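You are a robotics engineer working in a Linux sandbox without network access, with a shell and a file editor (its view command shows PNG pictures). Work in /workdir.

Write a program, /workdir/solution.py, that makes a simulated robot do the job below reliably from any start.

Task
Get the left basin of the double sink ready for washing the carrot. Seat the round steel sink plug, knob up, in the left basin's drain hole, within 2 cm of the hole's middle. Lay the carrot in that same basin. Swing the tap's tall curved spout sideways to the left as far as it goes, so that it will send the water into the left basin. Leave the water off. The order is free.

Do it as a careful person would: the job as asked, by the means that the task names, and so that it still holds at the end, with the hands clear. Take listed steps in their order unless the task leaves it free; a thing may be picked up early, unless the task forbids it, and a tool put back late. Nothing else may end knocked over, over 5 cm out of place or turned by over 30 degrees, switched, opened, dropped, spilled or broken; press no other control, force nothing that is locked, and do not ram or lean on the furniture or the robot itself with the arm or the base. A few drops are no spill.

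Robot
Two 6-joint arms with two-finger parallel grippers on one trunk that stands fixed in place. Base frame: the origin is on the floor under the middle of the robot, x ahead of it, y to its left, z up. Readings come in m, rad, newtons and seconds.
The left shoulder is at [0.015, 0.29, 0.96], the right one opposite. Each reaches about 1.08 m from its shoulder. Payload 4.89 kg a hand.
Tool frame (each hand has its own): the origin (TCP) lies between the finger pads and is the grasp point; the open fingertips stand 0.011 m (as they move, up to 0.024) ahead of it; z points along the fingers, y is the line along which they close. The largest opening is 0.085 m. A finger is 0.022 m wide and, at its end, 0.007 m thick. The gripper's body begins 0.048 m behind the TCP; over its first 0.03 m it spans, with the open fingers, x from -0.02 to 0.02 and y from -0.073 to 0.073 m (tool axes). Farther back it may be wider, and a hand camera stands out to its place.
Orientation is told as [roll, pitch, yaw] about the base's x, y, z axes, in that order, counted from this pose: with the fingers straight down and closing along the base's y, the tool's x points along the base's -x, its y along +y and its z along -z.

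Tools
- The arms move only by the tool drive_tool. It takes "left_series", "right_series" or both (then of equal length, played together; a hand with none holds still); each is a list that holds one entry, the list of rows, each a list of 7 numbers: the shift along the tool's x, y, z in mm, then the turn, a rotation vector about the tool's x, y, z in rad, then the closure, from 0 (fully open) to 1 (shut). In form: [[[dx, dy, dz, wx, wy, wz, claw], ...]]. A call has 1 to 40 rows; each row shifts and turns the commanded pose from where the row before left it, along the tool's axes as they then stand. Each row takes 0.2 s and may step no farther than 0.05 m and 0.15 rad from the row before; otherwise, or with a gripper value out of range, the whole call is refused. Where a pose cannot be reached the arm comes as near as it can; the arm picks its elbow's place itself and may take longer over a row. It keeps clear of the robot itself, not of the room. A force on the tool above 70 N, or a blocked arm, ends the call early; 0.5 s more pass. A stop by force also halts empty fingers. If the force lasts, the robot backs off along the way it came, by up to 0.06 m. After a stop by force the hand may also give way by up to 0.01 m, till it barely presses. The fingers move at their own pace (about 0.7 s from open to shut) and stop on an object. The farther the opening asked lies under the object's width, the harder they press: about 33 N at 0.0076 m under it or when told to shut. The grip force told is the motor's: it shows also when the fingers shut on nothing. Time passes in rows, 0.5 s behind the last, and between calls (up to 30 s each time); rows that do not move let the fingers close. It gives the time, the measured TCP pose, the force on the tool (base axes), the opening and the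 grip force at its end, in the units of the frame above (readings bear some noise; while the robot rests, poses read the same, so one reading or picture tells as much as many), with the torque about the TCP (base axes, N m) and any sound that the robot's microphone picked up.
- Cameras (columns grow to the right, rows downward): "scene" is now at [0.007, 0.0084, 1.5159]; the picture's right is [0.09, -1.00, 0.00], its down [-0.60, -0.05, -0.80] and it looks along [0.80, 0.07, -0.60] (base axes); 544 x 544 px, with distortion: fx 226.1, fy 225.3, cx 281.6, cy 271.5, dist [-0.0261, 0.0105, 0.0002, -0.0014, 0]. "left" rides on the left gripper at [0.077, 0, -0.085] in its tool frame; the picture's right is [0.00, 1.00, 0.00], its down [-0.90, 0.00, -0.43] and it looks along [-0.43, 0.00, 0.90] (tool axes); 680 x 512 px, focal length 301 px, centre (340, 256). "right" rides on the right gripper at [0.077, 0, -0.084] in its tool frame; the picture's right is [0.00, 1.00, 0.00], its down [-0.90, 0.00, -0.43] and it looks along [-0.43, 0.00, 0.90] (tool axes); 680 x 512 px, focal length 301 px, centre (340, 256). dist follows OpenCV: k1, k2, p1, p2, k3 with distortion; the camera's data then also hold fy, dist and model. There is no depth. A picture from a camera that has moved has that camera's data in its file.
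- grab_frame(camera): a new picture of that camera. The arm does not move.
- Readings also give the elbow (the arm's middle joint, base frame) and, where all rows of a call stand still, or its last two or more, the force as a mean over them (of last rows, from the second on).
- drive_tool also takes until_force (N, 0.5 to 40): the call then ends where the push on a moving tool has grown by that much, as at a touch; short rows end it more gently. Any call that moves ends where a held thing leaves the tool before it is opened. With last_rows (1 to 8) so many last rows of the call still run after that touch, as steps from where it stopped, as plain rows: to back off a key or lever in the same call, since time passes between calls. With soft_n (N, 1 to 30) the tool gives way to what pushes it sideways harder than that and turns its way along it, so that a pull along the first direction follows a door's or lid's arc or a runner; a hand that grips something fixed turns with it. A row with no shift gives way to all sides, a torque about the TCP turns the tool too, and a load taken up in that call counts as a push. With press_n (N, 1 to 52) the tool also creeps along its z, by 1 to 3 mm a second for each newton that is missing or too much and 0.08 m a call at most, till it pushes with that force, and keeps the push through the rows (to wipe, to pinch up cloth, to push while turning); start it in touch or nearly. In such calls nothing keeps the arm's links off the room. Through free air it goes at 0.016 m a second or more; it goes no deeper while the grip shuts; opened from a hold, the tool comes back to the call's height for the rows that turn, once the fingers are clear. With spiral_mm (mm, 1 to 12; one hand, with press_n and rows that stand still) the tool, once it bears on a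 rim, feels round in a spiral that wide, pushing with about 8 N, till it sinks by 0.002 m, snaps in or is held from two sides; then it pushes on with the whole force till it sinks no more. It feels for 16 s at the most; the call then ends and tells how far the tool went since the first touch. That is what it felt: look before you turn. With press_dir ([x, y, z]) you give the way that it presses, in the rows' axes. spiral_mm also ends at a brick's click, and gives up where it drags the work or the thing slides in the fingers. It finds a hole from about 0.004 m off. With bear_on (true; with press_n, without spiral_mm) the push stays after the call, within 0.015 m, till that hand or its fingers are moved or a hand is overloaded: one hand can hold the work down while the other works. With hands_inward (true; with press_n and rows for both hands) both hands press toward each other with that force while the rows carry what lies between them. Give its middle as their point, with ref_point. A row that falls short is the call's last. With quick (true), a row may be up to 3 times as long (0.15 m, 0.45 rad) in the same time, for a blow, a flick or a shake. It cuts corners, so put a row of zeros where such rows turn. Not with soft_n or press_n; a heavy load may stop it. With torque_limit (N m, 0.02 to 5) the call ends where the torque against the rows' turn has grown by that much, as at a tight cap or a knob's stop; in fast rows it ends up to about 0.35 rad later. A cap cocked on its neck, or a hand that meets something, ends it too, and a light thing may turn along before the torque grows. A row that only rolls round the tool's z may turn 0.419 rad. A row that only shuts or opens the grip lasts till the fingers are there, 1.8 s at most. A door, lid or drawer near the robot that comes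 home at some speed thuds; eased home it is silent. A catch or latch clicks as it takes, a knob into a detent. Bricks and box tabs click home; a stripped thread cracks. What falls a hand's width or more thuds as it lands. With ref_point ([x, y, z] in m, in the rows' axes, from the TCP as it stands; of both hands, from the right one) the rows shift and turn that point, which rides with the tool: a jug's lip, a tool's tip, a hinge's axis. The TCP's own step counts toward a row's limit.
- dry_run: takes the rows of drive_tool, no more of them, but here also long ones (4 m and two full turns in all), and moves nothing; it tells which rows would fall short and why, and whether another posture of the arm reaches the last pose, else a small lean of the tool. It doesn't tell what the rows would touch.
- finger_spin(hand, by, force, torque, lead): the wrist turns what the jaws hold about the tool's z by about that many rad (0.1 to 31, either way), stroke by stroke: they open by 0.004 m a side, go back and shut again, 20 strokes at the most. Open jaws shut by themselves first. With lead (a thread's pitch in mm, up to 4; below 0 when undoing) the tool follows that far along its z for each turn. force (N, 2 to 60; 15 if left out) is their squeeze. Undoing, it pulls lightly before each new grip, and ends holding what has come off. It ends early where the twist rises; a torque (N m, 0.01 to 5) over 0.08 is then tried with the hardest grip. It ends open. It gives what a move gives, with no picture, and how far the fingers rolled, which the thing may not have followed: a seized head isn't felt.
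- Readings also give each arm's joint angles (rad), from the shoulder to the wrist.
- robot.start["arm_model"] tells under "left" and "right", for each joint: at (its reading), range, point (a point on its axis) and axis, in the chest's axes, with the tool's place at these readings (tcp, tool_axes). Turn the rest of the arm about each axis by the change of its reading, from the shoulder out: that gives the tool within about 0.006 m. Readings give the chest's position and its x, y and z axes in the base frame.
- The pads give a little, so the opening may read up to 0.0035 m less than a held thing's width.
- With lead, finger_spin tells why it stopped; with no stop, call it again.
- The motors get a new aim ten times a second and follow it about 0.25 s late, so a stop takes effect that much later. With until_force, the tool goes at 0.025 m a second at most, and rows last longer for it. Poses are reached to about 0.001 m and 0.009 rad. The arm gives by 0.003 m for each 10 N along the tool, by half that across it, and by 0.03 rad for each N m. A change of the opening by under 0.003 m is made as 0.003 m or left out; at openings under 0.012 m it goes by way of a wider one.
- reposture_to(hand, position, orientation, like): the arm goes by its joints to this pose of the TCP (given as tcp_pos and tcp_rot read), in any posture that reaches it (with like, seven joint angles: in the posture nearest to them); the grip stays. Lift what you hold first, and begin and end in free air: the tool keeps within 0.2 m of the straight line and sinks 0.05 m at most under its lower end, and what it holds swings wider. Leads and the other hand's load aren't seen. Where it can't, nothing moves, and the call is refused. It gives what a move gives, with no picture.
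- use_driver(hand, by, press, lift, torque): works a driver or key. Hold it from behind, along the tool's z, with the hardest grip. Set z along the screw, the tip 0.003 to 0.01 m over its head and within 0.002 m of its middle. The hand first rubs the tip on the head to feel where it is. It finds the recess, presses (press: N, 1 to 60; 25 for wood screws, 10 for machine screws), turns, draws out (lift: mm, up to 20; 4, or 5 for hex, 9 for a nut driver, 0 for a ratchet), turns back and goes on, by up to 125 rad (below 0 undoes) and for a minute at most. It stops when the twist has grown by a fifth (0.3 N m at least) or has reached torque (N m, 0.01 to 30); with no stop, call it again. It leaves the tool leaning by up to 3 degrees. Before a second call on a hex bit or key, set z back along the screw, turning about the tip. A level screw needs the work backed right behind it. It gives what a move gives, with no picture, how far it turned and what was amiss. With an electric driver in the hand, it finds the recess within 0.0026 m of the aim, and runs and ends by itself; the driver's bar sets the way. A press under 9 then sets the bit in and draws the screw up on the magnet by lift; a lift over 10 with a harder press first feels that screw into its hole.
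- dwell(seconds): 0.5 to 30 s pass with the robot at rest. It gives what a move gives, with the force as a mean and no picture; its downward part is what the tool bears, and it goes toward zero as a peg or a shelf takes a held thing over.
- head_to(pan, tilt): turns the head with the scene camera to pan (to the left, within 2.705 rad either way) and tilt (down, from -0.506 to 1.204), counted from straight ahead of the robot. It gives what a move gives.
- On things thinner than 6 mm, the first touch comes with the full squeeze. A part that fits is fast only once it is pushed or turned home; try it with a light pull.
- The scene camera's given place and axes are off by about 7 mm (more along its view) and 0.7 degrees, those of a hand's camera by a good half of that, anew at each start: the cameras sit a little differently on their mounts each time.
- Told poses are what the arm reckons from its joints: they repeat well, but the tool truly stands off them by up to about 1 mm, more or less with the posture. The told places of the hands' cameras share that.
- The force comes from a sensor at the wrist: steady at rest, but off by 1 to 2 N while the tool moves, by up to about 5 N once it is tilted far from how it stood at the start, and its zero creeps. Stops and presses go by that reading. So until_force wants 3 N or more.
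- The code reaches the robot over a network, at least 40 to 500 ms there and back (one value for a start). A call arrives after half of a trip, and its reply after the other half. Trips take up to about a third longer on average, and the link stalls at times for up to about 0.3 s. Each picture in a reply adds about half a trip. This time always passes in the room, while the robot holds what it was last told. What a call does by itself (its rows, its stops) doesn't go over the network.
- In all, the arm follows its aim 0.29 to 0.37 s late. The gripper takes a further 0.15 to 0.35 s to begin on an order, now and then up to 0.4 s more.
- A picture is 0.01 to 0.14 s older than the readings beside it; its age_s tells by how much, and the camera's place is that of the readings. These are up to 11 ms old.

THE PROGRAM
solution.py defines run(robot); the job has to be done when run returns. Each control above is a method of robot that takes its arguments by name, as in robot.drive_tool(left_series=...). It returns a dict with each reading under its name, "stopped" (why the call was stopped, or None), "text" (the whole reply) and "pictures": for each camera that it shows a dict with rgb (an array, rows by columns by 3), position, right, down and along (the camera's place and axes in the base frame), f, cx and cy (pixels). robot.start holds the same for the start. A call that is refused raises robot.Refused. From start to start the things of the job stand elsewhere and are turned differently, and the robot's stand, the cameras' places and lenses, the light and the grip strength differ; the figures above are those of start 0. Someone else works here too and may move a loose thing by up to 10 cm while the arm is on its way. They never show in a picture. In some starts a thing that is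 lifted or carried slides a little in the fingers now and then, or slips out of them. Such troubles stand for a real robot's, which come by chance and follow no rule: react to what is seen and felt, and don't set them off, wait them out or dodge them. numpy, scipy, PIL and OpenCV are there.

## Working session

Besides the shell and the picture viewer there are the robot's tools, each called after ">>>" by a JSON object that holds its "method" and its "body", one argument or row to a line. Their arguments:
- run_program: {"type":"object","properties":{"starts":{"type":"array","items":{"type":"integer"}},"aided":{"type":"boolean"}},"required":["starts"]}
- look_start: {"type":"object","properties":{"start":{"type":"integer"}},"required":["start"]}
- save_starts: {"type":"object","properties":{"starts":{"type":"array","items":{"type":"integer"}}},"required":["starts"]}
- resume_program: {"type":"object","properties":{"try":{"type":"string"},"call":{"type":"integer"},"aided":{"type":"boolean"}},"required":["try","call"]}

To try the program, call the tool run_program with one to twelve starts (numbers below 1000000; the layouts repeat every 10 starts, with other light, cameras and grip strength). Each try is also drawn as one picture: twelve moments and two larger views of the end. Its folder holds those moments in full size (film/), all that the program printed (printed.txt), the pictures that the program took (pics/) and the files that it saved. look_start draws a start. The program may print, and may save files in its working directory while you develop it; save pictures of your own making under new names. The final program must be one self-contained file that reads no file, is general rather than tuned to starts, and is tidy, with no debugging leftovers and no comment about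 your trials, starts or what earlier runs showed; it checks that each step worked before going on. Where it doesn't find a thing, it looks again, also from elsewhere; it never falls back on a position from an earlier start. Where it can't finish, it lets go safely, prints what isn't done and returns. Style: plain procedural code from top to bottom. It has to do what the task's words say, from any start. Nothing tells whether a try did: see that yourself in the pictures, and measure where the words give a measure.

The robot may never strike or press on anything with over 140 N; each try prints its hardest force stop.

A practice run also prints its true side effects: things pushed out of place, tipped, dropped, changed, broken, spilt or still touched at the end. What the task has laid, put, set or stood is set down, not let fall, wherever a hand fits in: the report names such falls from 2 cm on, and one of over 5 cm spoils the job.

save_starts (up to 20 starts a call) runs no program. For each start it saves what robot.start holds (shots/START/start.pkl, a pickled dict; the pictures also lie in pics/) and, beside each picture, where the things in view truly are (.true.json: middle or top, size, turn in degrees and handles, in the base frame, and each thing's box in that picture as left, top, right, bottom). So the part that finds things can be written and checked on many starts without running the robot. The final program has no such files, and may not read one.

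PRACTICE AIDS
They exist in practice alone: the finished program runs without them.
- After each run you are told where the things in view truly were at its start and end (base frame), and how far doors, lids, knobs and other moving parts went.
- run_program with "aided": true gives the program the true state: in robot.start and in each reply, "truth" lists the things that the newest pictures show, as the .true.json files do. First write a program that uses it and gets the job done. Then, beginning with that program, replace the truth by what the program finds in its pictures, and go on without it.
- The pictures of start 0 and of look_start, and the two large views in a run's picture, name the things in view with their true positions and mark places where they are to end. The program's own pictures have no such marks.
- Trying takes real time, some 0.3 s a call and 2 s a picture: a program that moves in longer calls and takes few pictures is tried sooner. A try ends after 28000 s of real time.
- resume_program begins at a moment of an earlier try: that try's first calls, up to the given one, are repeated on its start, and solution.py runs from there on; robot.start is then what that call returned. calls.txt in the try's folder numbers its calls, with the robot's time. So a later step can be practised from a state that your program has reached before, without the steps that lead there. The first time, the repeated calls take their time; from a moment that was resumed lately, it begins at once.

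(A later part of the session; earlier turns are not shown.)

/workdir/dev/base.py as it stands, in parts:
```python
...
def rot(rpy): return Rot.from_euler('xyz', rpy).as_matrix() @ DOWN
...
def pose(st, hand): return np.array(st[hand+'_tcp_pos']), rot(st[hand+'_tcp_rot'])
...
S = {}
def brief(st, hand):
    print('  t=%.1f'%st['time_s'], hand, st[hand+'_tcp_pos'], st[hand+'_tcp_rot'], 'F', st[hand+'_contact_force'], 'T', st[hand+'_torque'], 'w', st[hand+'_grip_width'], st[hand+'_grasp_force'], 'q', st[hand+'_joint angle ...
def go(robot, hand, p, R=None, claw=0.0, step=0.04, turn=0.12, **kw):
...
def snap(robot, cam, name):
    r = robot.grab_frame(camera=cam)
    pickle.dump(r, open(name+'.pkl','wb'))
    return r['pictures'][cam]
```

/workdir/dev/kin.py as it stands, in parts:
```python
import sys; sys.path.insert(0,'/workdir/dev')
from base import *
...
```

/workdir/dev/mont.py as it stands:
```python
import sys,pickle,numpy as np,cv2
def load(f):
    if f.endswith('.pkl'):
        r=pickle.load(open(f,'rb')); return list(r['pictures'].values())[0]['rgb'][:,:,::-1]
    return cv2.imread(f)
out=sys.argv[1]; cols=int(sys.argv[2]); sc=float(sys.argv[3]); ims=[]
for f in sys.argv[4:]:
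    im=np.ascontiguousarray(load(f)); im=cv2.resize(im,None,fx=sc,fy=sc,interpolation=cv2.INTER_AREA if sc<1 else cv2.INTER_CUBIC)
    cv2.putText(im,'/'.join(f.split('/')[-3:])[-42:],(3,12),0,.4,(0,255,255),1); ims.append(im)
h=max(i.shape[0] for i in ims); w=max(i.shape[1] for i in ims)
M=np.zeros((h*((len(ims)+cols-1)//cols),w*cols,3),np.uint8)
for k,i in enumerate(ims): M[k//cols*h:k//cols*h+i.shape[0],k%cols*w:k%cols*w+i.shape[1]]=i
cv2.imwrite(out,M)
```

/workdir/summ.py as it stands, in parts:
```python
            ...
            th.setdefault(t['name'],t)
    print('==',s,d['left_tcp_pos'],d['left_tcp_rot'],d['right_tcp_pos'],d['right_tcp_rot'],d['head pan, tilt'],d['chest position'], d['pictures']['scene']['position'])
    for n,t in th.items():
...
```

View /workdir/pics/a.png

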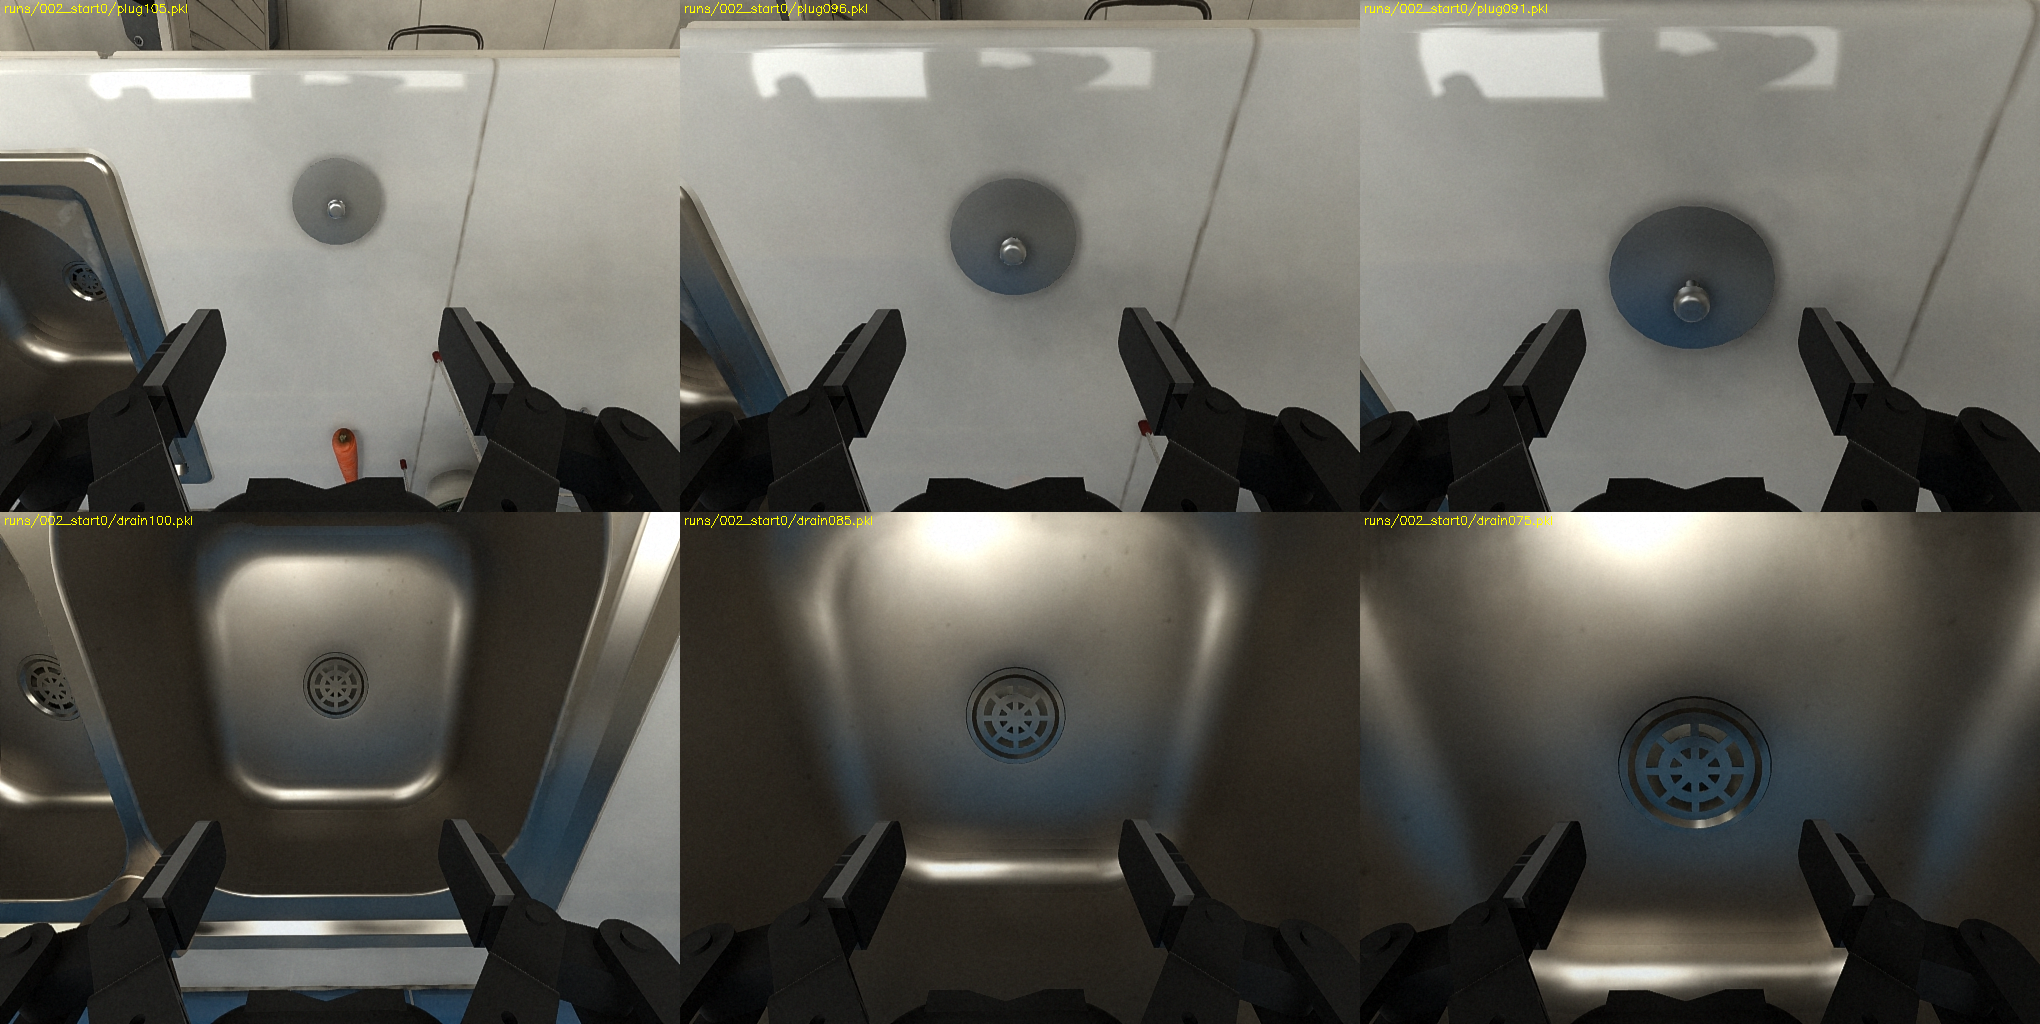

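View /workdir/pics/b.png

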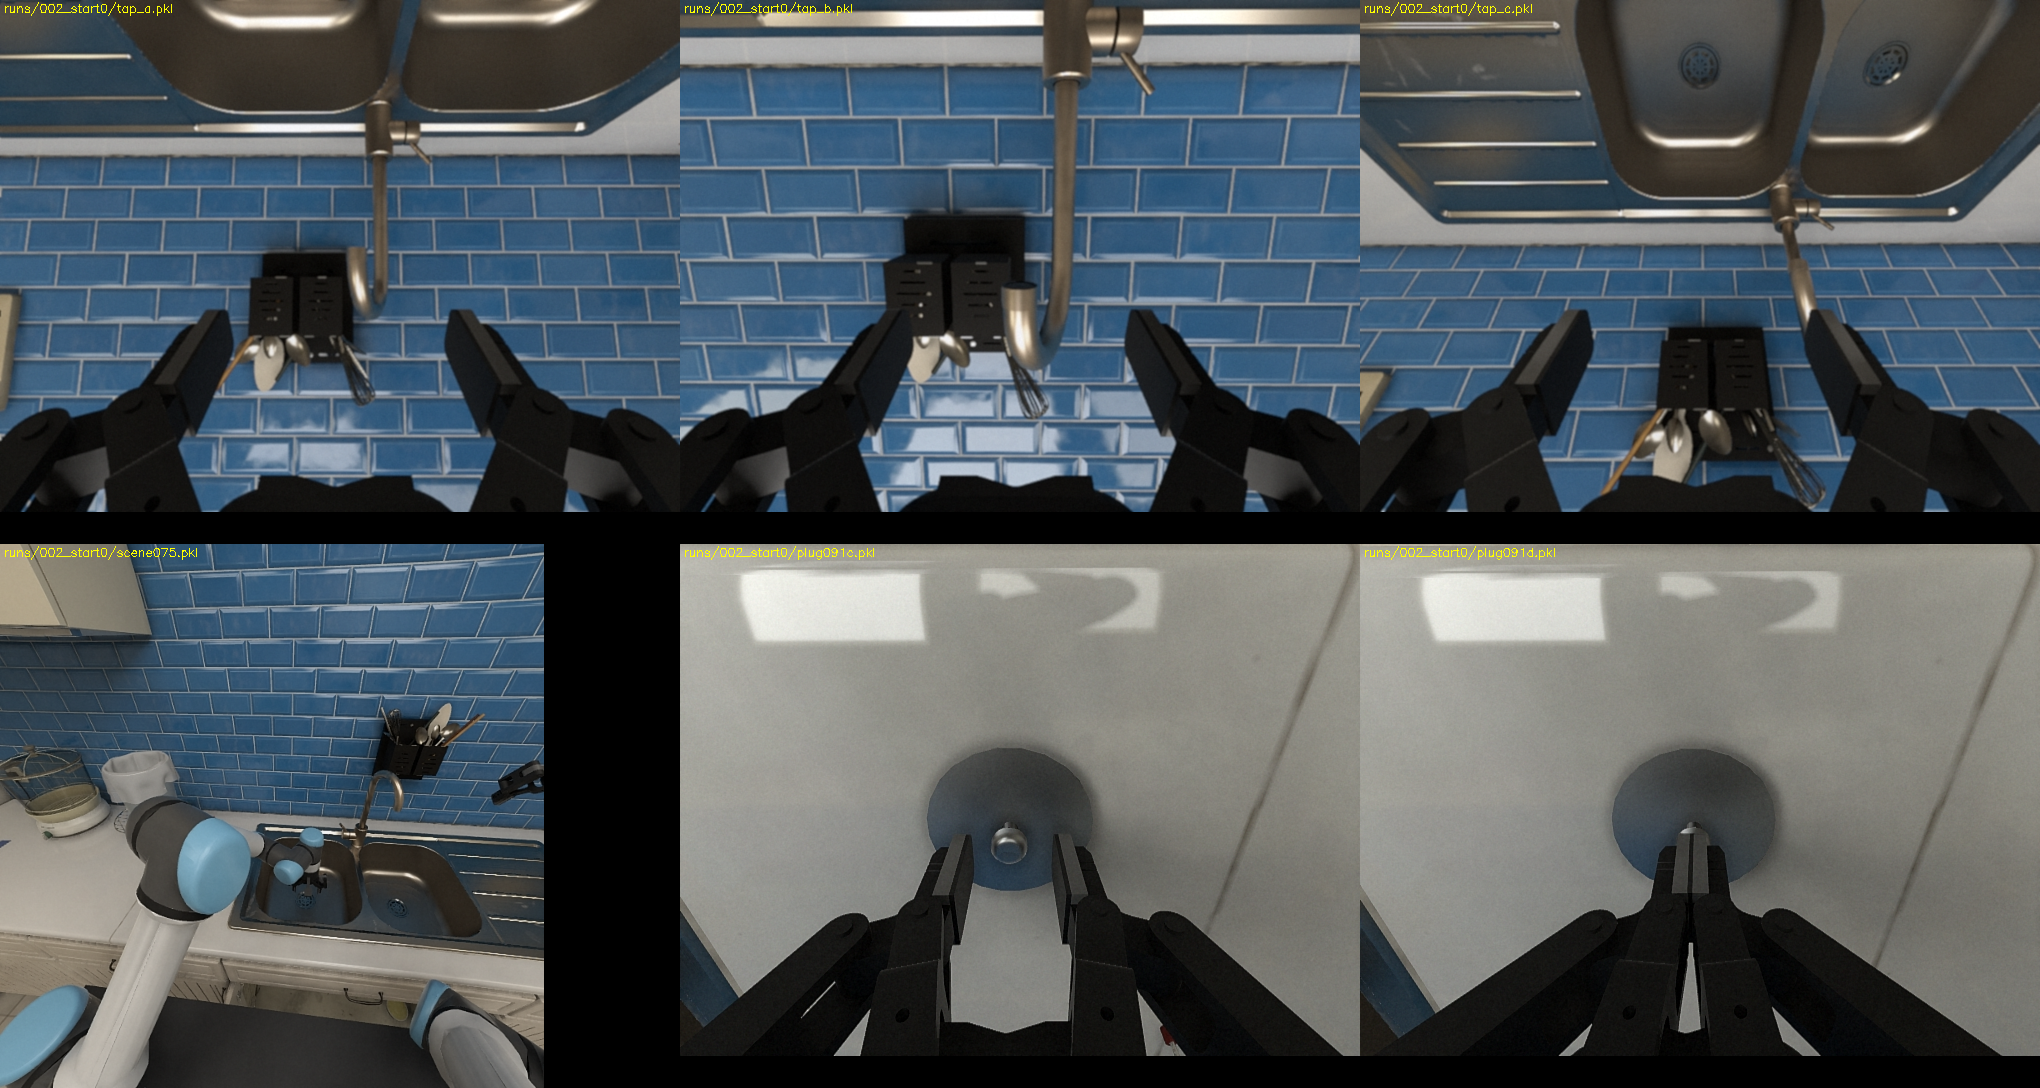

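```bash
cd /workdir; sed -i "s/, 'q', st\[hand+'_joint angles'\], 'stop', st\['stopped'\], list(st.get('pictures',{})))/, str(st['stopped'])[:60])/" dev/base.py; cat dev/base.py > solution.py; cat >> solution.py <<'E'
def run(robot):
    S['st']=robot.start
    T={t['name']:t for t in robot.start['truth']}
    p=np.array(T['sink plug']['centre']); d=np.array(T['left plug hole']['top']); pv=np.array(T['tap spout']['pivot'])
    go(robot,'left',[p[0],p[1],1.0],rot([0,0,0]),claw=.5)
    go(robot,'left',[p[0],p[1],.897],claw=.5)
    go(robot,'left',[p[0],p[1],.897],claw=1); snap(robot,'left','held0')
    go(robot,'left',[.4,.1,1.1],claw=1); snap(robot,'left','held1')
    go(robot,'right',[.40,-.12,1.15],rot([1.57,0,0]) ); snap(robot,'right','side0')
    go(robot,'right',[.45,-.04,1.075] ); snap(robot,'right','side1')
    go(robot,'right',[.45,-.04,1.0] ); snap(robot,'right','side2')
    go(robot,'right',[.45,-.2,1.15] )
    go(robot,'right',[.35,-.35,1.25],rot([0,-.8,0]) )
    go(robot,'left',[d[0],d[1],.95],claw=1); snap(robot,'left','held2')
    go(robot,'left',[d[0],d[1],.745],claw=1); snap(robot,'left','held3')
    go(robot,'left',[d[0],d[1],.69],claw=1,step=.003,until_force=4); snap(robot,'left','held4')
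    q,_=pose(S['st'],'left')
    go(robot,'left',q,claw=.6); snap(robot,'left','held5')
    go(robot,'left',[d[0],d[1],.80],claw=.0); snap(robot,'left','seated0')
    go(robot,'left',[d[0],d[1],.98],claw=.0); snap(robot,'left','seated1')
    go(robot,'left',[.4,.35,1.05],rot([0,-.9,.5])); r=robot.grab_frame(camera='left')
    go(robot,'left',[.3,.4,1.1],rot([0,0,0])); 
    r2=robot.head_to(pan=.5,tilt=.5); r2=robot.grab_frame(camera='scene')
    for t in {t['name']:t for t in r['truth']+r2['truth']}.values():
        t.pop('box',None); print(t)
    def at(a,r,z): return np.array([pv[0]-r*np.cos(a),pv[1]-r*np.sin(a),z])
    go(robot,'right',at(.7,.2,1.14),rot([0,-1.0,.2]),claw=1)
    go(robot,'right',at(.7,.135,1.15),claw=1); snap(robot,'right','push0')
    for a in np.arange(.6,-.9,-.1):
        st=go(robot,'right',at(a,.135,1.15),rot([0,-1.0,a*.5-.15]),claw=1,step=.005,until_force=8)
        if st['stopped']: break
    snap(robot,'right','push1')
    go(robot,'right',at(a+.3,.16,1.15),claw=1)
    go(robot,'right',[pv[0]-.35,pv[1]-.05,1.15],rot([0,-1.0,0]),claw=0); snap(robot,'right','push2')
E
```

```text
(no output)
```

>>> {"method": "run_program", "body": {
  "starts": [0],
  "aided": true
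}}

```text
start 0: the program ran to its end; ended at 72 s after 52 calls; force stops 0; side effects: none; picture: runs/003_start0/film.png
truly, at the start (base frame, m): sink plug middle [0.366, 0.401, 0.874], turned -23.0 degrees; left plug hole top [0.557, -0.032, 0.68], turned -90.0 degrees; carrot middle [0.769, 0.418, 0.876], turned -173.0 degrees; left sink basin top [0.557, -0.032, 0.684], turned -90.0 degrees; tap spout middle [0.687, -0.249, 1.131], turned to 20.0 degrees (shut 20.0, open -45.0)
truly, at the end (base frame, m): sink plug middle [0.555, -0.032, 0.695], turned -23.0 degrees; left plug hole top [0.557, -0.032, 0.68], turned -90.0 degrees; carrot middle [0.769, 0.418, 0.876], turned -173.0 degrees; left sink basin top [0.557, -0.032, 0.684], turned -90.0 degrees; tap spout middle [0.701, -0.199, 1.131], turned to -50.0 degrees (shut 20.0, open -45.0); utensil drawer middle [0.421, 0.503, 0.735], slid to 0.0 (shut 0.0, open 0.38); scrap bin middle [0.672, 0.568, 1.102], turned -90.0 degrees; bin liner middle [0.672, 0.569, 1.132]; tip-out tray middle [0.255, -0.2, 0.753], turned to -0.0 degrees (shut 0.0, open 40.0); tap lever middle [0.729, -0.163, 0.939], turned to 0.0 degrees (shut 0.0, open 35.0); steel pick middle [0.809, -0.313, 1.22], turned 109.0 degrees; wire rack middle [0.67, 0.617, 0.925], turned -96.0 degrees; tap temperature knob middle [0.73, -0.178, 0.903], turned to 0.0 degrees (shut 0.0, open 80.0); table spoon middle [0.816, -0.313, 1.224], turned 90.0 degrees
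truly, parts that move: tap spout turns from 20 (shut) to -45 (open) degrees: 20 at the start, -50 to 20 on the way, -50 at the end; utensil drawer slides from 0 (shut) to 380 (open) mm: 0 at the start, 0 to 0 on the way, 0 at the end; tap lever turns from 0 (shut) to 35 (open) degrees: 0 at the start, 0 to 0 on the way, 0 at the end; tap temperature knob turns from 0 (shut) to 80 (open) degrees: 0 at the start, 0 to 0 on the way, 0 at the end; tip-out tray turns from 0 (shut) to 40 (open) degrees: -0 at the start, -0 to -0 on the way, -0 at the end
 [0.135, 0.006, 0.006], 'yaw': 109.0, 'tilt': 95, 'foot_top_z': [1.154, 1.286]}
{'name': 'table spoon', 'centre': [0.816, -0.313, 1.224], 'size': [0.181, 0.035, 0.023], 'yaw': 90.0, 'tilt': 125, 'foot_top_z': [1.142, 1.305]}
  t=46.4 right [0.5769, -0.3623, 1.1399] [0.004, -0.996, 0.195] F [-3.4, 0.9, -1.7] T [-0.07, -0.44, -0.26] w 0.0 26.8 None
  t=47.6 right [0.6267, -0.3203, 1.1508] [0.002, -0.995, 0.197] F [-2.9, 0.5, -1.4] T [-0.05, -0.38, -0.2] w 0.0 26.2 None
  t=49.2 right [0.6186, -0.3106, 1.1493] [-0.006, -1.009, 0.162] F [-3.7, 0.1, -1.8] T [-0.02, -0.48, -0.14] w 0.0 26.5 None
  t=50.7 right [0.6114, -0.2986, 1.1506] [0.004, -0.998, 0.094] F [-4.1, -0.3, -2.2] T [-0.03, -0.55, -0.14] w 0.0 26.1 None
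  t=52.1 right [0.6055, -0.2873, 1.15] [0.006, -1.0, 0.049] F [-4.7, -0.4, -2.3] T [-0.04, -0.55, -0.11] w 0.0 26.1 None
  t=53.5 right [0.6011, -0.2737, 1.1493] [0.0, -1.0, -0.004] F [-3.2, -1.2, -1.6] T [0.0, -0.43, -0.02] w 0.0 26.2 None
  t=54.9 right [0.5976, -0.2606, 1.1507] [0.0, -1.0, -0.049] F [-2.6, -0.2, -2.0] T [-0.08, -0.44, -0.08] w 0.0 26.4 None
  t=56.3 right [0.5959, -0.2479, 1.1492] [0.0, -1.0, -0.103] F [-3.7, -0.9, -2.9] T [-0.07, -0.56, -0.01] w 0.0 26.2 None
  t=57.7 right [0.595, -0.2339, 1.1499] [-0.009, -0.995, -0.14] F [-3.2, -0.7, -1.9] T [-0.05, -0.47, 0.07] w 0.0 26.7 None
  t=59.1 right [0.5957, -0.2201, 1.1504] [0.005, -1.002, -0.202] F [-3.6, 0.0, -2.5] T [-0.09, -0.58, 0.05] w 0.0 26.6 None
  t=60.5 right [0.5975, -0.2079, 1.1495] [0.005, -1.002, -0.255] F [-2.7, -0.9, -2.6] T [-0.06, -0.51, 0.1] w 0.0 26.6 None
  t=61.9 right [0.6013, -0.1939, 1.1509] [-0.014, -1.003, -0.289] F [-3.9, -1.2, -2.4] T [-0.06, -0.52, 0.14] w 0.0 26.9 None
  t=63.4 right [0.6056, -0.1812, 1.1504] [0.002, -0.999, -0.351] F [-3.1, -1.1, -2.7] T [-0.13, -0.58, 0.09] w 0.0 26.4 None
  t=64.8 right [0.6112, -0.1697, 1.1493] [0.0, -0.997, -0.4] F [-3.1, -0.5, -1.3] T [-0.08, -0.4, 0.11] w 0.0 26.8 None
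  t=66.2 right [0.6187, -0.1574, 1.1501] [0.0, -0.997, -0.456] F [-3.2, -0.9, -1.7] T [-0.1, -0.46, 0.17] w 0.0 26.5 None
  t=67.7 right [0.6246, -0.15, 1.1497] [0.003, -1.004, -0.494] F [-3.5, -2.8, -1.5] T [-0.08, -0.47, 0.2] w 0.0 26.3 stopped in row 3 (right hand): the force on the tool changed
  t=69.2 right [0.583, -0.172, 1.1501] [0.005, -1.005, -0.492] F [-2.4, -0.1, -2.1] T [-0.14, -0.41, 0.12] w 0.0 27.1 None
  t=71.5 right [0.3804, -0.2846, 1.1506] [-0.002, -0.998, 0.002] F [-3.1, 0.9, -1.6] T [-0.11, -0.42, -0.16] w 0.0852 0.1 None
```

```bash
cd /workdir; R=runs/003_start0; head -42 $R/printed.txt | grep -v -E "stick|spoon|whisk|pick|stirrer|right" | cut -c1-260; python3 dev/mont.py pics/a.png 4 .75 $R/held1.pkl $R/side0.pkl $R/side1.pkl $R/side2.pkl $R/held2.pkl $R/held3.pkl $R/held5.pkl $R/seated0.pkl $R/seated1.pkl $R/push0.pkl $R/push1.pkl $R/push2.pkl
```

```text
  t=3.0 left [0.3648, 0.4008, 0.9995] [-0.002, 0.0, 0.0] F [-0.6, -0.5, 0.1] T [0.09, -0.08, 0.0] w 0.0428 0.2 None
  t=4.4 left [0.3662, 0.4014, 0.8973] [0.002, 0.002, 0.0] F [-0.5, 0.7, 0.7] T [0.01, -0.06, 0.01] w 0.0432 0.5 None
  t=6.4 left [0.3661, 0.4006, 0.8971] [0.002, 0.002, 0.0] F [-0.3, 0.2, 0.5] T [-0.09, -0.02, 0.0] w 0.0156 32.1 None
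  t=9.5 left [0.3994, 0.1007, 1.101] [0.003, 0.002, 0.0] F [-0.1, 0.1, -0.6] T [-0.03, -0.02, -0.01] w 0.0156 32.6 None
  t=24.2 left [0.5565, -0.0327, 0.9497] [0.003, 0.002, 0.0] F [-1.0, 0.0, -0.2] T [-0.01, -0.14, 0.01] w 0.0156 32.3 None
  t=26.5 left [0.5579, -0.0329, 0.7455] [0.003, 0.0, 0.0] F [-0.2, -0.1, -0.1] T [0.02, -0.03, 0.02] w 0.0156 33.2 None
  t=30.0 left [0.5587, -0.0325, 0.7182] [0.003, 0.002, 0.0] F [-0.3, 0.4, 0.7] T [-0.03, -0.12, 0.01] w 0.0156 32.5 stopped in row 12 (left hand): the force on the tool changed
  t=31.9 left [0.5587, -0.0325, 0.7182] [0.003, 0.002, 0.0] F [-0.7, 0.0, -0.1] T [-0.01, -0.09, 0.0] w 0.034 0.1 None
  t=34.2 left [0.5563, -0.0318, 0.8001] [0.002, -0.002, 0.0] F [-0.1, -0.1, -0.5] T [0.01, -0.03, -0.02] w 0.0848 0.1 None
  t=36.3 left [0.5573, -0.0317, 0.98] [0.002, -0.002, 0.0] F [-0.3, 0.1, -0.3] T [-0.01, -0.04, -0.01] w 0.0848 0.0 None
  t=39.6 left [0.3996, 0.3495, 1.049] [0.0, -0.895, 0.501] F [-2.2, -0.8, -1.0] T [0.11, -0.23, -0.06] w 0.0848 0.1 None
  t=42.5 left [0.3003, 0.3999, 1.1005] [0.002, -0.01, 0.0] F [-0.3, 0.0, -0.7] T [0.01, -0.04, -0.01] w 0.0848 0.0 None
{'name': 'sink plug', 'centre': [0.555, -0.032, 0.695], 'size': [0.066, 0.064, 0.028], 'yaw': -23.0, 'tilt': 1, 'foot_top_z': [0.68, 0.71], 'handles': [[0.555, -0.032, 0.705]]}
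{'name': 'left plug hole', 'top': [0.557, -0.032, 0.68], 'size': [0.024, 0.024], 'yaw': -90.0}
{'name': 'carrot', 'centre': [0.769, 0.418, 0.876], 'size': [0.167, 0.033, 0.032], 'yaw': -173.0, 'tilt': 0, 'foot_top_z': [0.86, 0.892]}
{'name': 'left sink basin', 'top': [0.557, -0.032, 0.684], 'size': [0.255, 0.272], 'yaw': -90.0}
{'name': 'tap spout', 'centre': [0.687, -0.249, 1.131], 'handles': [[0.666, -0.257, 1.205]], 'moves': 'turns', 'axis': [0.0, 0.0, 1.0], 'pivot': [0.73, -0.234, 0.95], 'now': 20.0, 'shut_open': [20.0, -45.0]}
{'name': 'utensil drawer', 'centre': [0.421, 0.503, 0.735], 'handles': [[0.215, 0.507, 0.749]], 'moves': 'slides', 'axis': [-1.0, 0.0, 0.0], 'now': 0.0, 'shut_open': [0.0, 0.38]}
{'name': 'scrap bin', 'centre': [0.672, 0.568, 1.102], 'size': [0.196, 0.191, 0.222], 'yaw': -90.0, 'tilt': 0, 'foot_top_z': [0.991, 1.213]}
{'name': 'bin liner', 'centre': [0.672, 0.569, 1.132], 'corners': [[0.802, 0.562, 1.129], [0.701, 0.688, 1.126], [0.559, 0.524, 1.124], [0.682, 0.448, 1.127]], 'top_z': 1.222}
{'name': 'wire rack', 'centre': [0.67, 0.617, 0.925], 'size': [0.228, 0.226, 0.132], 'yaw': -96.0, 'tilt': 0, 'foot_top_z': [0.859, 0.991]}
```

View /workdir/pics/a.png

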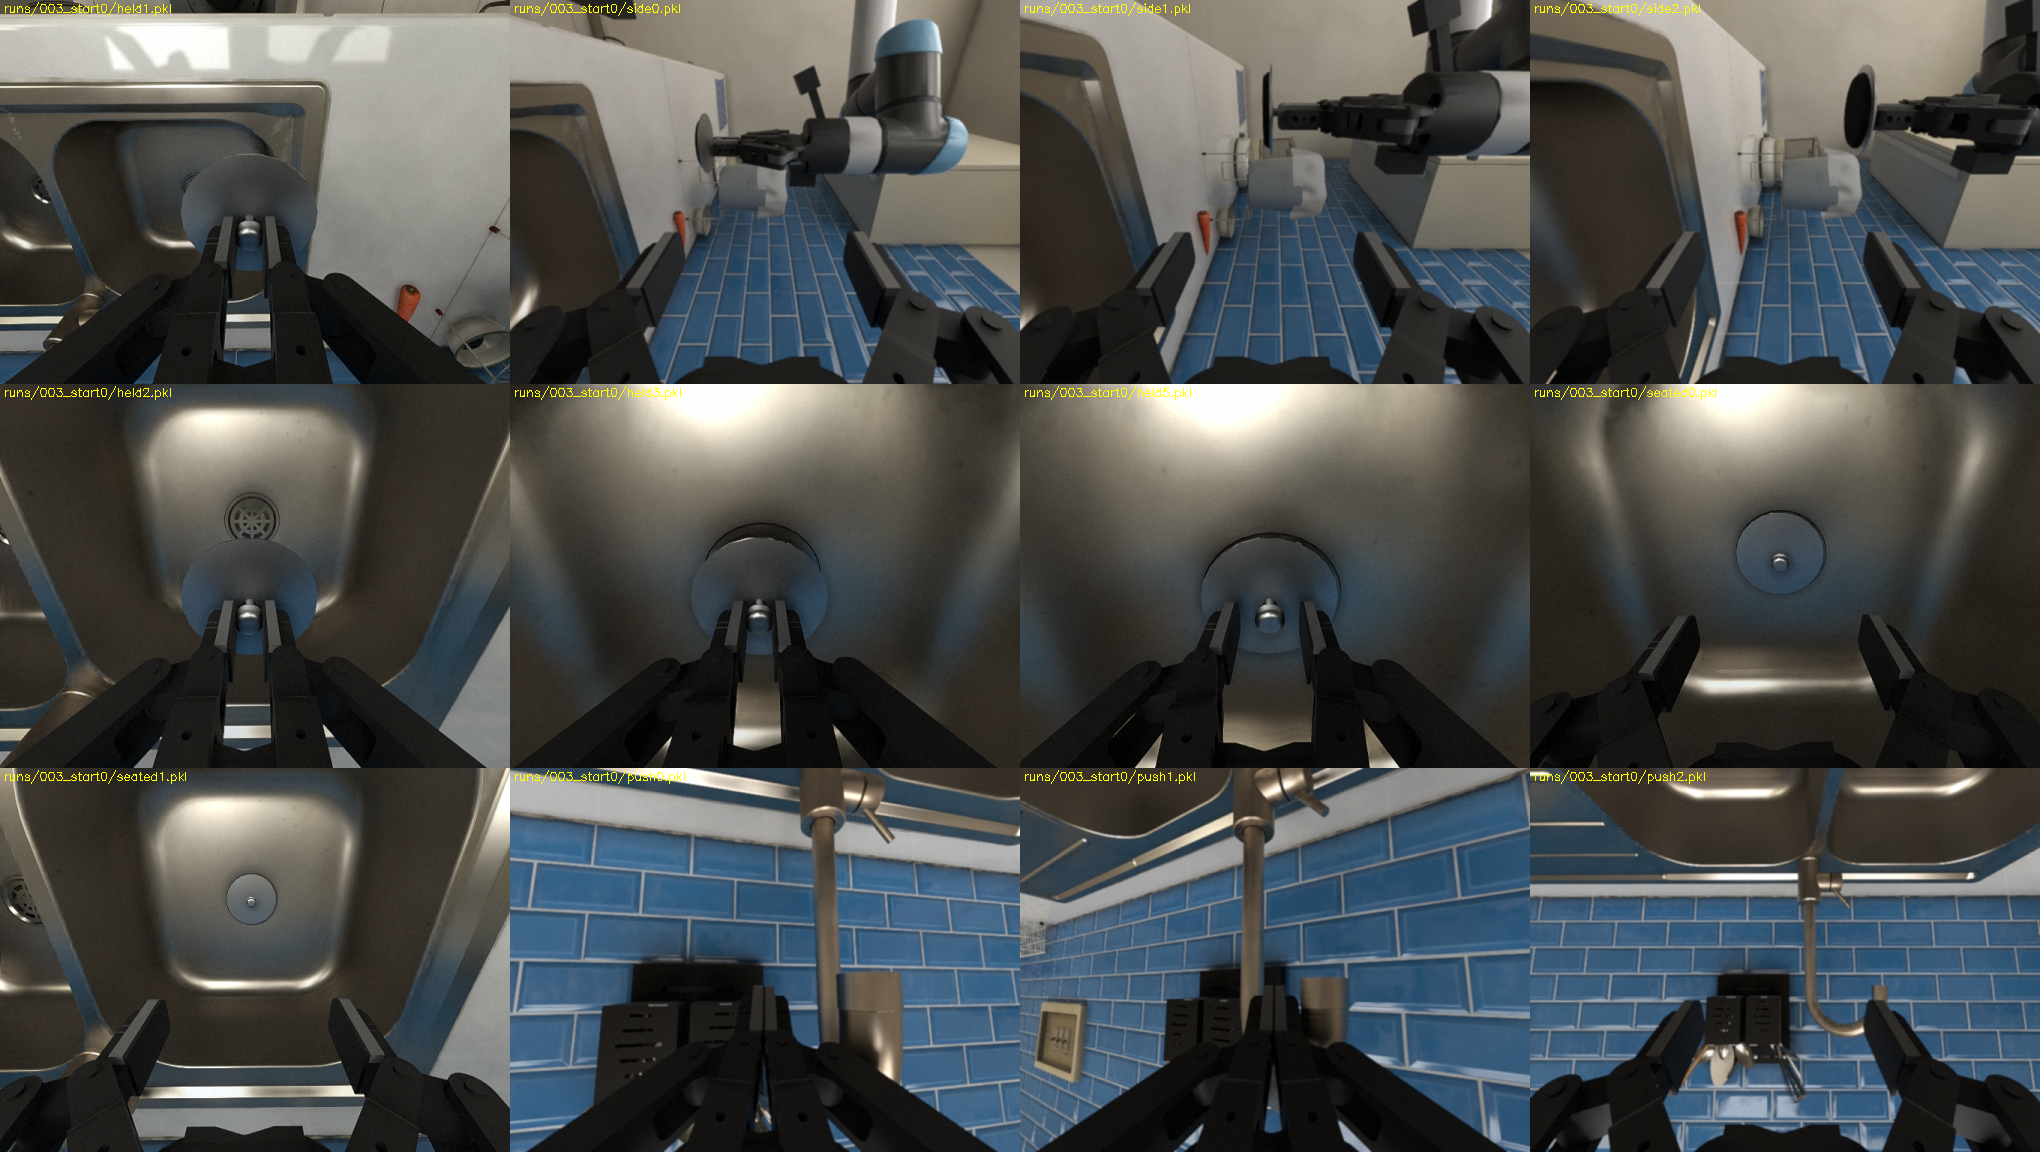

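View /workdir/runs/003_start0/film.png

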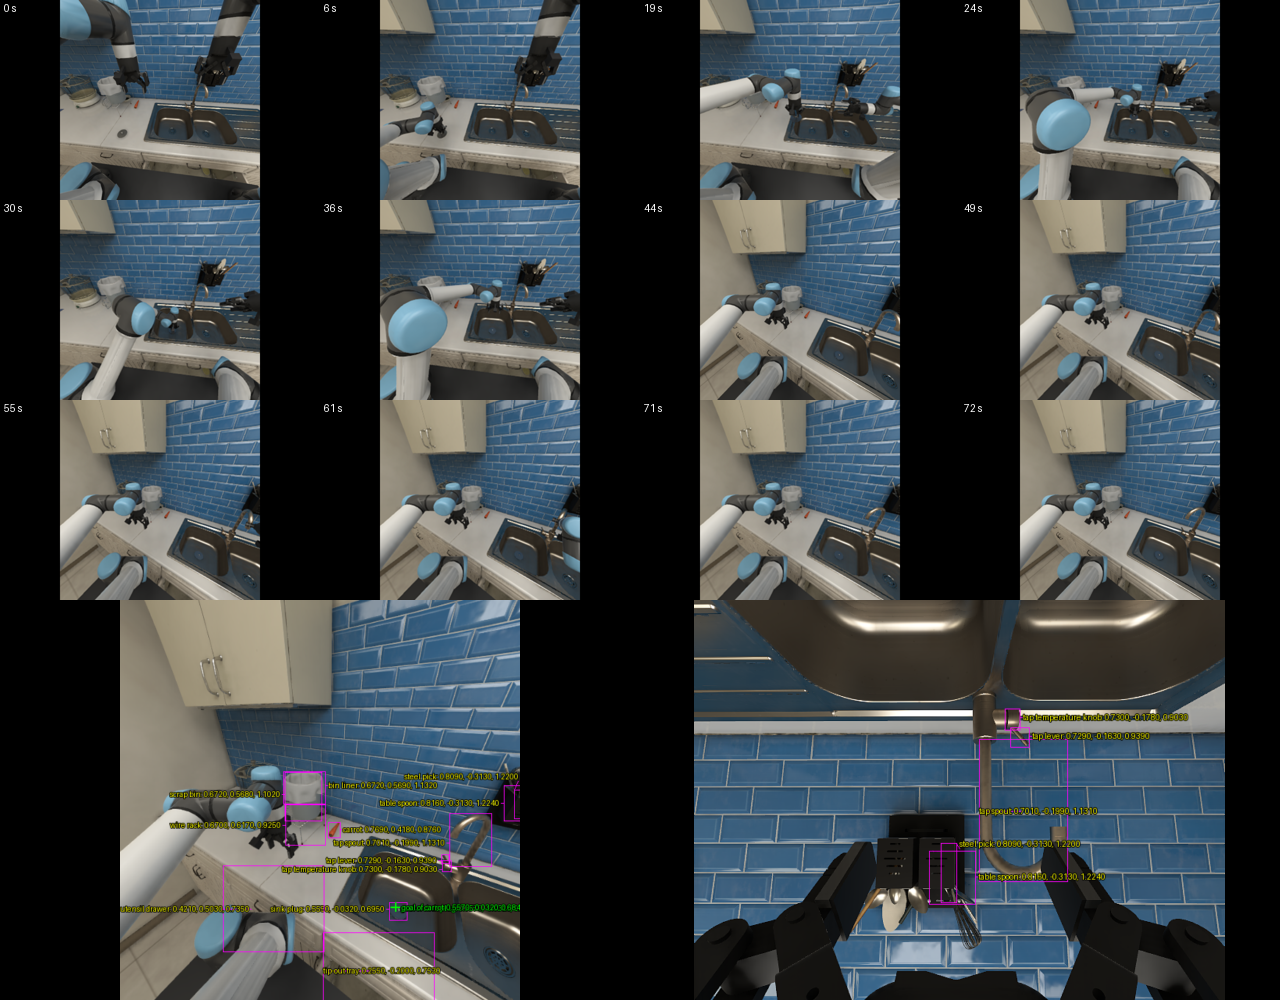

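```bash
cd /workdir; cat > dev/vis.py <<'E'
import sys; sys.path.insert(0,'/workdir/dev')
from base import *
def P(f,cam=None):
    r=pickle.load(open(f,'rb'))['pictures']
    return r[cam] if cam else list(r.values())[0]
def project(pic, pts):
    d=np.asarray(pts,float)-pic['position']
    z=np.maximum(d@np.asarray(pic['along']),1e-3)
    x,y=d@np.asarray(pic['right'])/z,d@np.asarray(pic['down'])/z
    if 'dist' in pic:
        k1,k2,p1,p2,k3=pic['dist']; r=np.minimum(x*x+y*y,4); g=1+r*(k1+r*(k2+r*k3))
        x,y=x*g+2*p1*x*y+p2*(r+2*x*x),y*g+p1*(r+2*y*y)+2*p2*x*y
    return np.stack([pic['cx']+pic['f']*x,pic['cy']+pic.get('fy',pic['f'])*y],-1)
def rect(pic,fn,a,b,res,grid=.05):
    A,B=np.meshgrid(np.arange(a[0],a[1],res),np.arange(b[0],b[1],res),indexing='ij')
    uv=project(pic,fn(A,B)).astype(np.float32)
    im=cv2.remap(pic['rgb'],uv[...,0]-.5,uv[...,1]-.5,cv2.INTER_CUBIC)[:,:,::-1].copy()
    if grid:
        for v in np.arange(np.ceil(a[0]/grid)*grid,a[1],grid):
            i=int(round((v-a[0])/res)); cv2.putText(im,'%.2f'%v,(0,i),0,.35,(0,255,255),1)
            for w in np.arange(np.ceil(b[0]/grid)*grid,b[1],grid):
                j=int(round((w-b[0])/res)); cv2.circle(im,(j,i),1,(0,255,0),-1)
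        for w in np.arange(np.ceil(b[0]/grid)*grid,b[1],grid):
            cv2.putText(im,'%.2f'%w,(int(round((w-b[0])/res))-12,10),0,.35,(0,255,255),1)
    return im
def top(z): return lambda A,B: np.stack([A,B,A*0+z],-1)
def side(ims,axis=1):
    n=max(i.shape[1-axis] for i in ims)
    return np.concatenate([np.pad(i,((0,n-i.shape[0]),(0,0),(0,0)) if axis==1 else ((0,0),(0,n-i.shape[1]),(0,0))) for i in ims],axis)
E
python3 - <<'E'
import sys; sys.path.insert(0,'/workdir/dev')
from vis import *
for s in range(20):
    d=pickle.load(open(f'shots/{s}/start.pkl','rb'))
    pc=d['pictures']; p,R=pose(d,'left')
    print(s,pc['scene']['model'],pc['scene']['f'],pc['scene']['dist'][:2],pc['left']['f'],'dist' in pc['left'],'dist' in pc['right'],(R.T@(pc['left']['position']-p)).round(3),(R.T@pc['left']['along']).round(3), pc['left']['rgb'].shape)
R='runs/003_start0/'
a=rect(P(R+'side0.pkl'),lambda A,B:np.stack([.4+A,A*0+.1,1.1+B],-1),(-.16,.12),(-.05,.33),.0006,.02*2.5)
b=rect(P(R+'side1.pkl'),lambda A,B:np.stack([.4+A,A*0+.1,1.1+B],-1),(-.16,.12),(-.05,.2),.0006,.05)
an=np.radians(-50)
c=rect(P(R+'push2.pkl'),lambda A,B:np.stack([.73-B*np.cos(an),-.234-B*np.sin(an),A],-1),(.85,1.25),(-.04,.18),.00085,.05)
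t=rect(P('shots/1/start.pkl','right'),top(.866),(.2,.92),(-.7,.75),.0012)
u=rect(P('runs/002_start0/drain100.pkl'),top(.684),(.36,.76),(-.23,.17),.0012)
v=rect(P('runs/002_start0/drain075.pkl'),top(.682),(.5,.61),(-.09,.03),.0004,.01*5)
cv2.imwrite('pics/a.png',side([side([a,b,c]),side([t,side([u,v],0)])],0))
E
```

```text
0 radial 226.1 [-0.0261  0.0105] 301.1 False False [ 0.077 -0.001 -0.084] [-0.429 -0.     0.903] (512, 680, 3)
1 radial 253.6 [-0.0261  0.0105] 301.1 False False [ 0.076  0.001 -0.084] [-0.429  0.     0.903] (512, 680, 3)
2 radial 256.8 [-0.0261  0.0105] 301.1 False False [ 0.078  0.001 -0.084] [-0.431 -0.001  0.902] (512, 680, 3)
3 radial 289.3 [-0.0261  0.0105] 301.1 False False [ 0.078  0.    -0.084] [-0.429  0.001  0.903] (512, 680, 3)
4 radial 221.6 [-0.0261  0.0105] 301.1 False False [ 0.076  0.    -0.084] [-0.431 -0.002  0.902] (512, 680, 3)
5 radial 219.5 [-0.0261  0.0105] 301.1 False False [ 0.078 -0.001 -0.084] [-0.431  0.002  0.902] (512, 680, 3)
6 radial 271.2 [-0.0261  0.0105] 301.1 False False [ 0.075  0.001 -0.084] [-0.428  0.001  0.904] (512, 680, 3)
7 radial 246.7 [-0.0261  0.0105] 301.1 False False [ 0.078 -0.001 -0.084] [-0.43   0.     0.903] (512, 680, 3)
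8 radial 220.0 [-0.0261  0.0105] 301.1 False False [ 0.076  0.    -0.084] [-0.431 -0.001  0.902] (512, 680, 3)
9 radial 271.9 [-0.0261  0.0105] 301.1 False False [ 0.076 -0.001 -0.084] [-0.431 -0.     0.902] (512, 680, 3)
10 radial 246.8 [-0.0261  0.0105] 301.1 False False [ 0.076 -0.001 -0.084] [-0.43  -0.001  0.903] (512, 680, 3)
11 radial 236.8 [-0.0261  0.0105] 301.1 False False [ 0.078 -0.001 -0.084] [-0.43  -0.002  0.903] (512, 680, 3)
12 radial 214.9 [-0.0261  0.0105] 301.1 False False [ 0.078 -0.001 -0.084] [-0.431  0.001  0.902] (512, 680, 3)
13 radial 211.9 [-0.0261  0.0105] 301.1 False False [ 0.077  0.001 -0.084] [-0.431  0.     0.902] (512, 680, 3)
14 radial 236.4 [-0.0261  0.0105] 301.1 False False [ 0.077 -0.001 -0.084] [-0.431  0.     0.903] (512, 680, 3)
15 radial 279.0 [-0.0261  0.0105] 301.1 False False [ 0.078 -0.001 -0.084] [-0.431 -0.002  0.902] (512, 680, 3)
16 radial 278.7 [-0.0261  0.0105] 301.1 False False [ 0.078 -0.001 -0.084] [-0.432 -0.001  0.902] (512, 680, 3)
17 radial 226.1 [-0.0261  0.0105] 301.1 False False [ 0.077  0.001 -0.084] [-0.43  -0.     0.903] (512, 680, 3)
18 radial 226.8 [-0.0261  0.0105] 301.1 False False [ 0.076  0.    -0.084] [-0.43   0.002  0.903] (512, 680, 3)
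19 radial 251.0 [-0.0261  0.0105] 301.1 False False [ 0.078 -0.    -0.084] [-0.432 -0.     0.902] (512, 680, 3)
```

View /workdir/pics/a.png

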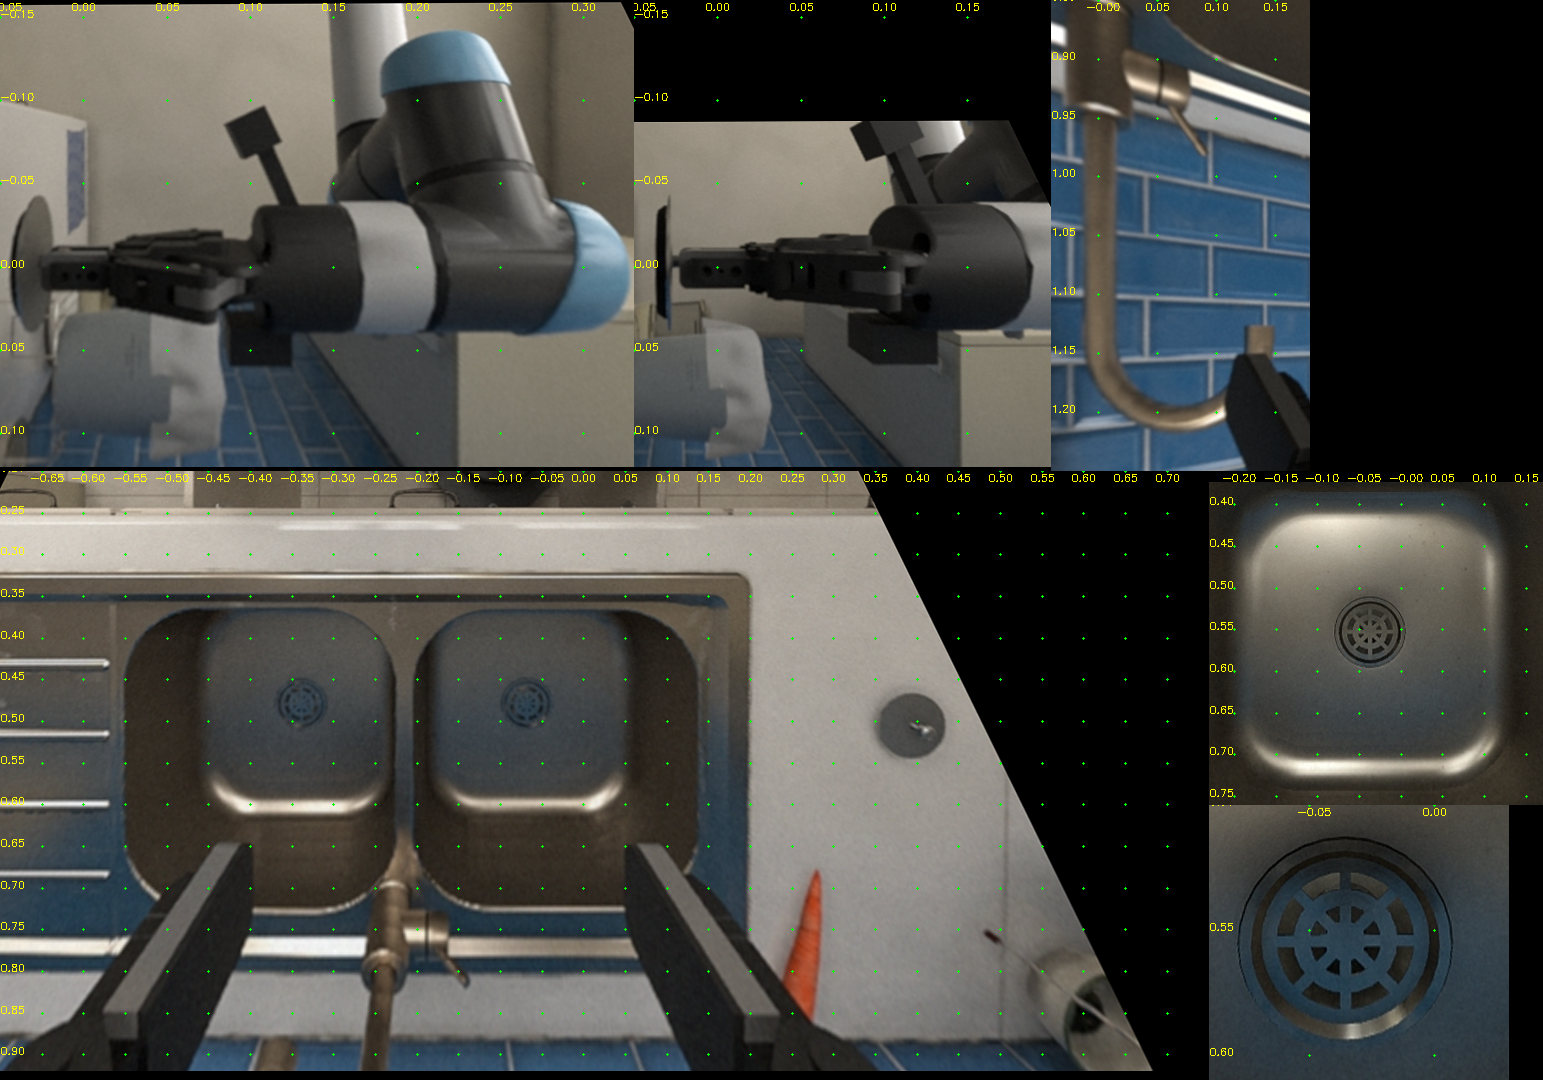

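>>> {"method": "save_starts", "body": {
  "starts": [20,21,22,23,24,25,26,27,28,29,30,31,32,33,34,35,36,37,38,39]
}}

```text
shots/20: start.pkl, pics/000_scene.true.json, pics/000_right.true.json, pics/000_left.true.json
shots/21: start.pkl, pics/000_scene.true.json, pics/000_right.true.json, pics/000_left.true.json
shots/22: start.pkl, pics/000_scene.true.json, pics/000_right.true.json, pics/000_left.true.json
shots/23: start.pkl, pics/000_scene.true.json, pics/000_right.true.json, pics/000_left.true.json
shots/24: start.pkl, pics/000_scene.true.json, pics/000_right.true.json, pics/000_left.true.json
shots/25: start.pkl, pics/000_scene.true.json, pics/000_right.true.json, pics/000_left.true.json
shots/26: start.pkl, pics/000_scene.true.json, pics/000_right.true.json, pics/000_left.true.json
shots/27: start.pkl, pics/000_scene.true.json, pics/000_right.true.json, pics/000_left.true.json
shots/28: start.pkl, pics/000_scene.true.json, pics/000_right.true.json, pics/000_left.true.json
shots/29: start.pkl, pics/000_scene.true.json, pics/000_right.true.json, pics/000_left.true.json
shots/30: start.pkl, pics/000_scene.true.json, pics/000_right.true.json, pics/000_left.true.json
shots/31: start.pkl, pics/000_scene.true.json, pics/000_right.true.json, pics/000_left.true.json
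shots/32: start.pkl, pics/000_scene.true.json, pics/000_right.true.json, pics/000_left.true.json
shots/33: start.pkl, pics/000_scene.true.json, pics/000_right.true.json, pics/000_left.true.json
shots/34: start.pkl, pics/000_scene.true.json, pics/000_right.true.json, pics/000_left.true.json
shots/35: start.pkl, pics/000_scene.true.json, pics/000_right.true.json, pics/000_left.true.json
shots/36: start.pkl, pics/000_scene.true.json, pics/000_right.true.json, pics/000_left.true.json
shots/37: start.pkl, pics/000_scene.true.json, pics/000_right.true.json, pics/000_left.true.json
shots/38: start.pkl, pics/000_scene.true.json, pics/000_right.true.json, pics/000_left.true.json
shots/39: start.pkl, pics/000_scene.true.json, pics/000_right.true.json, pics/000_left.true.json
```

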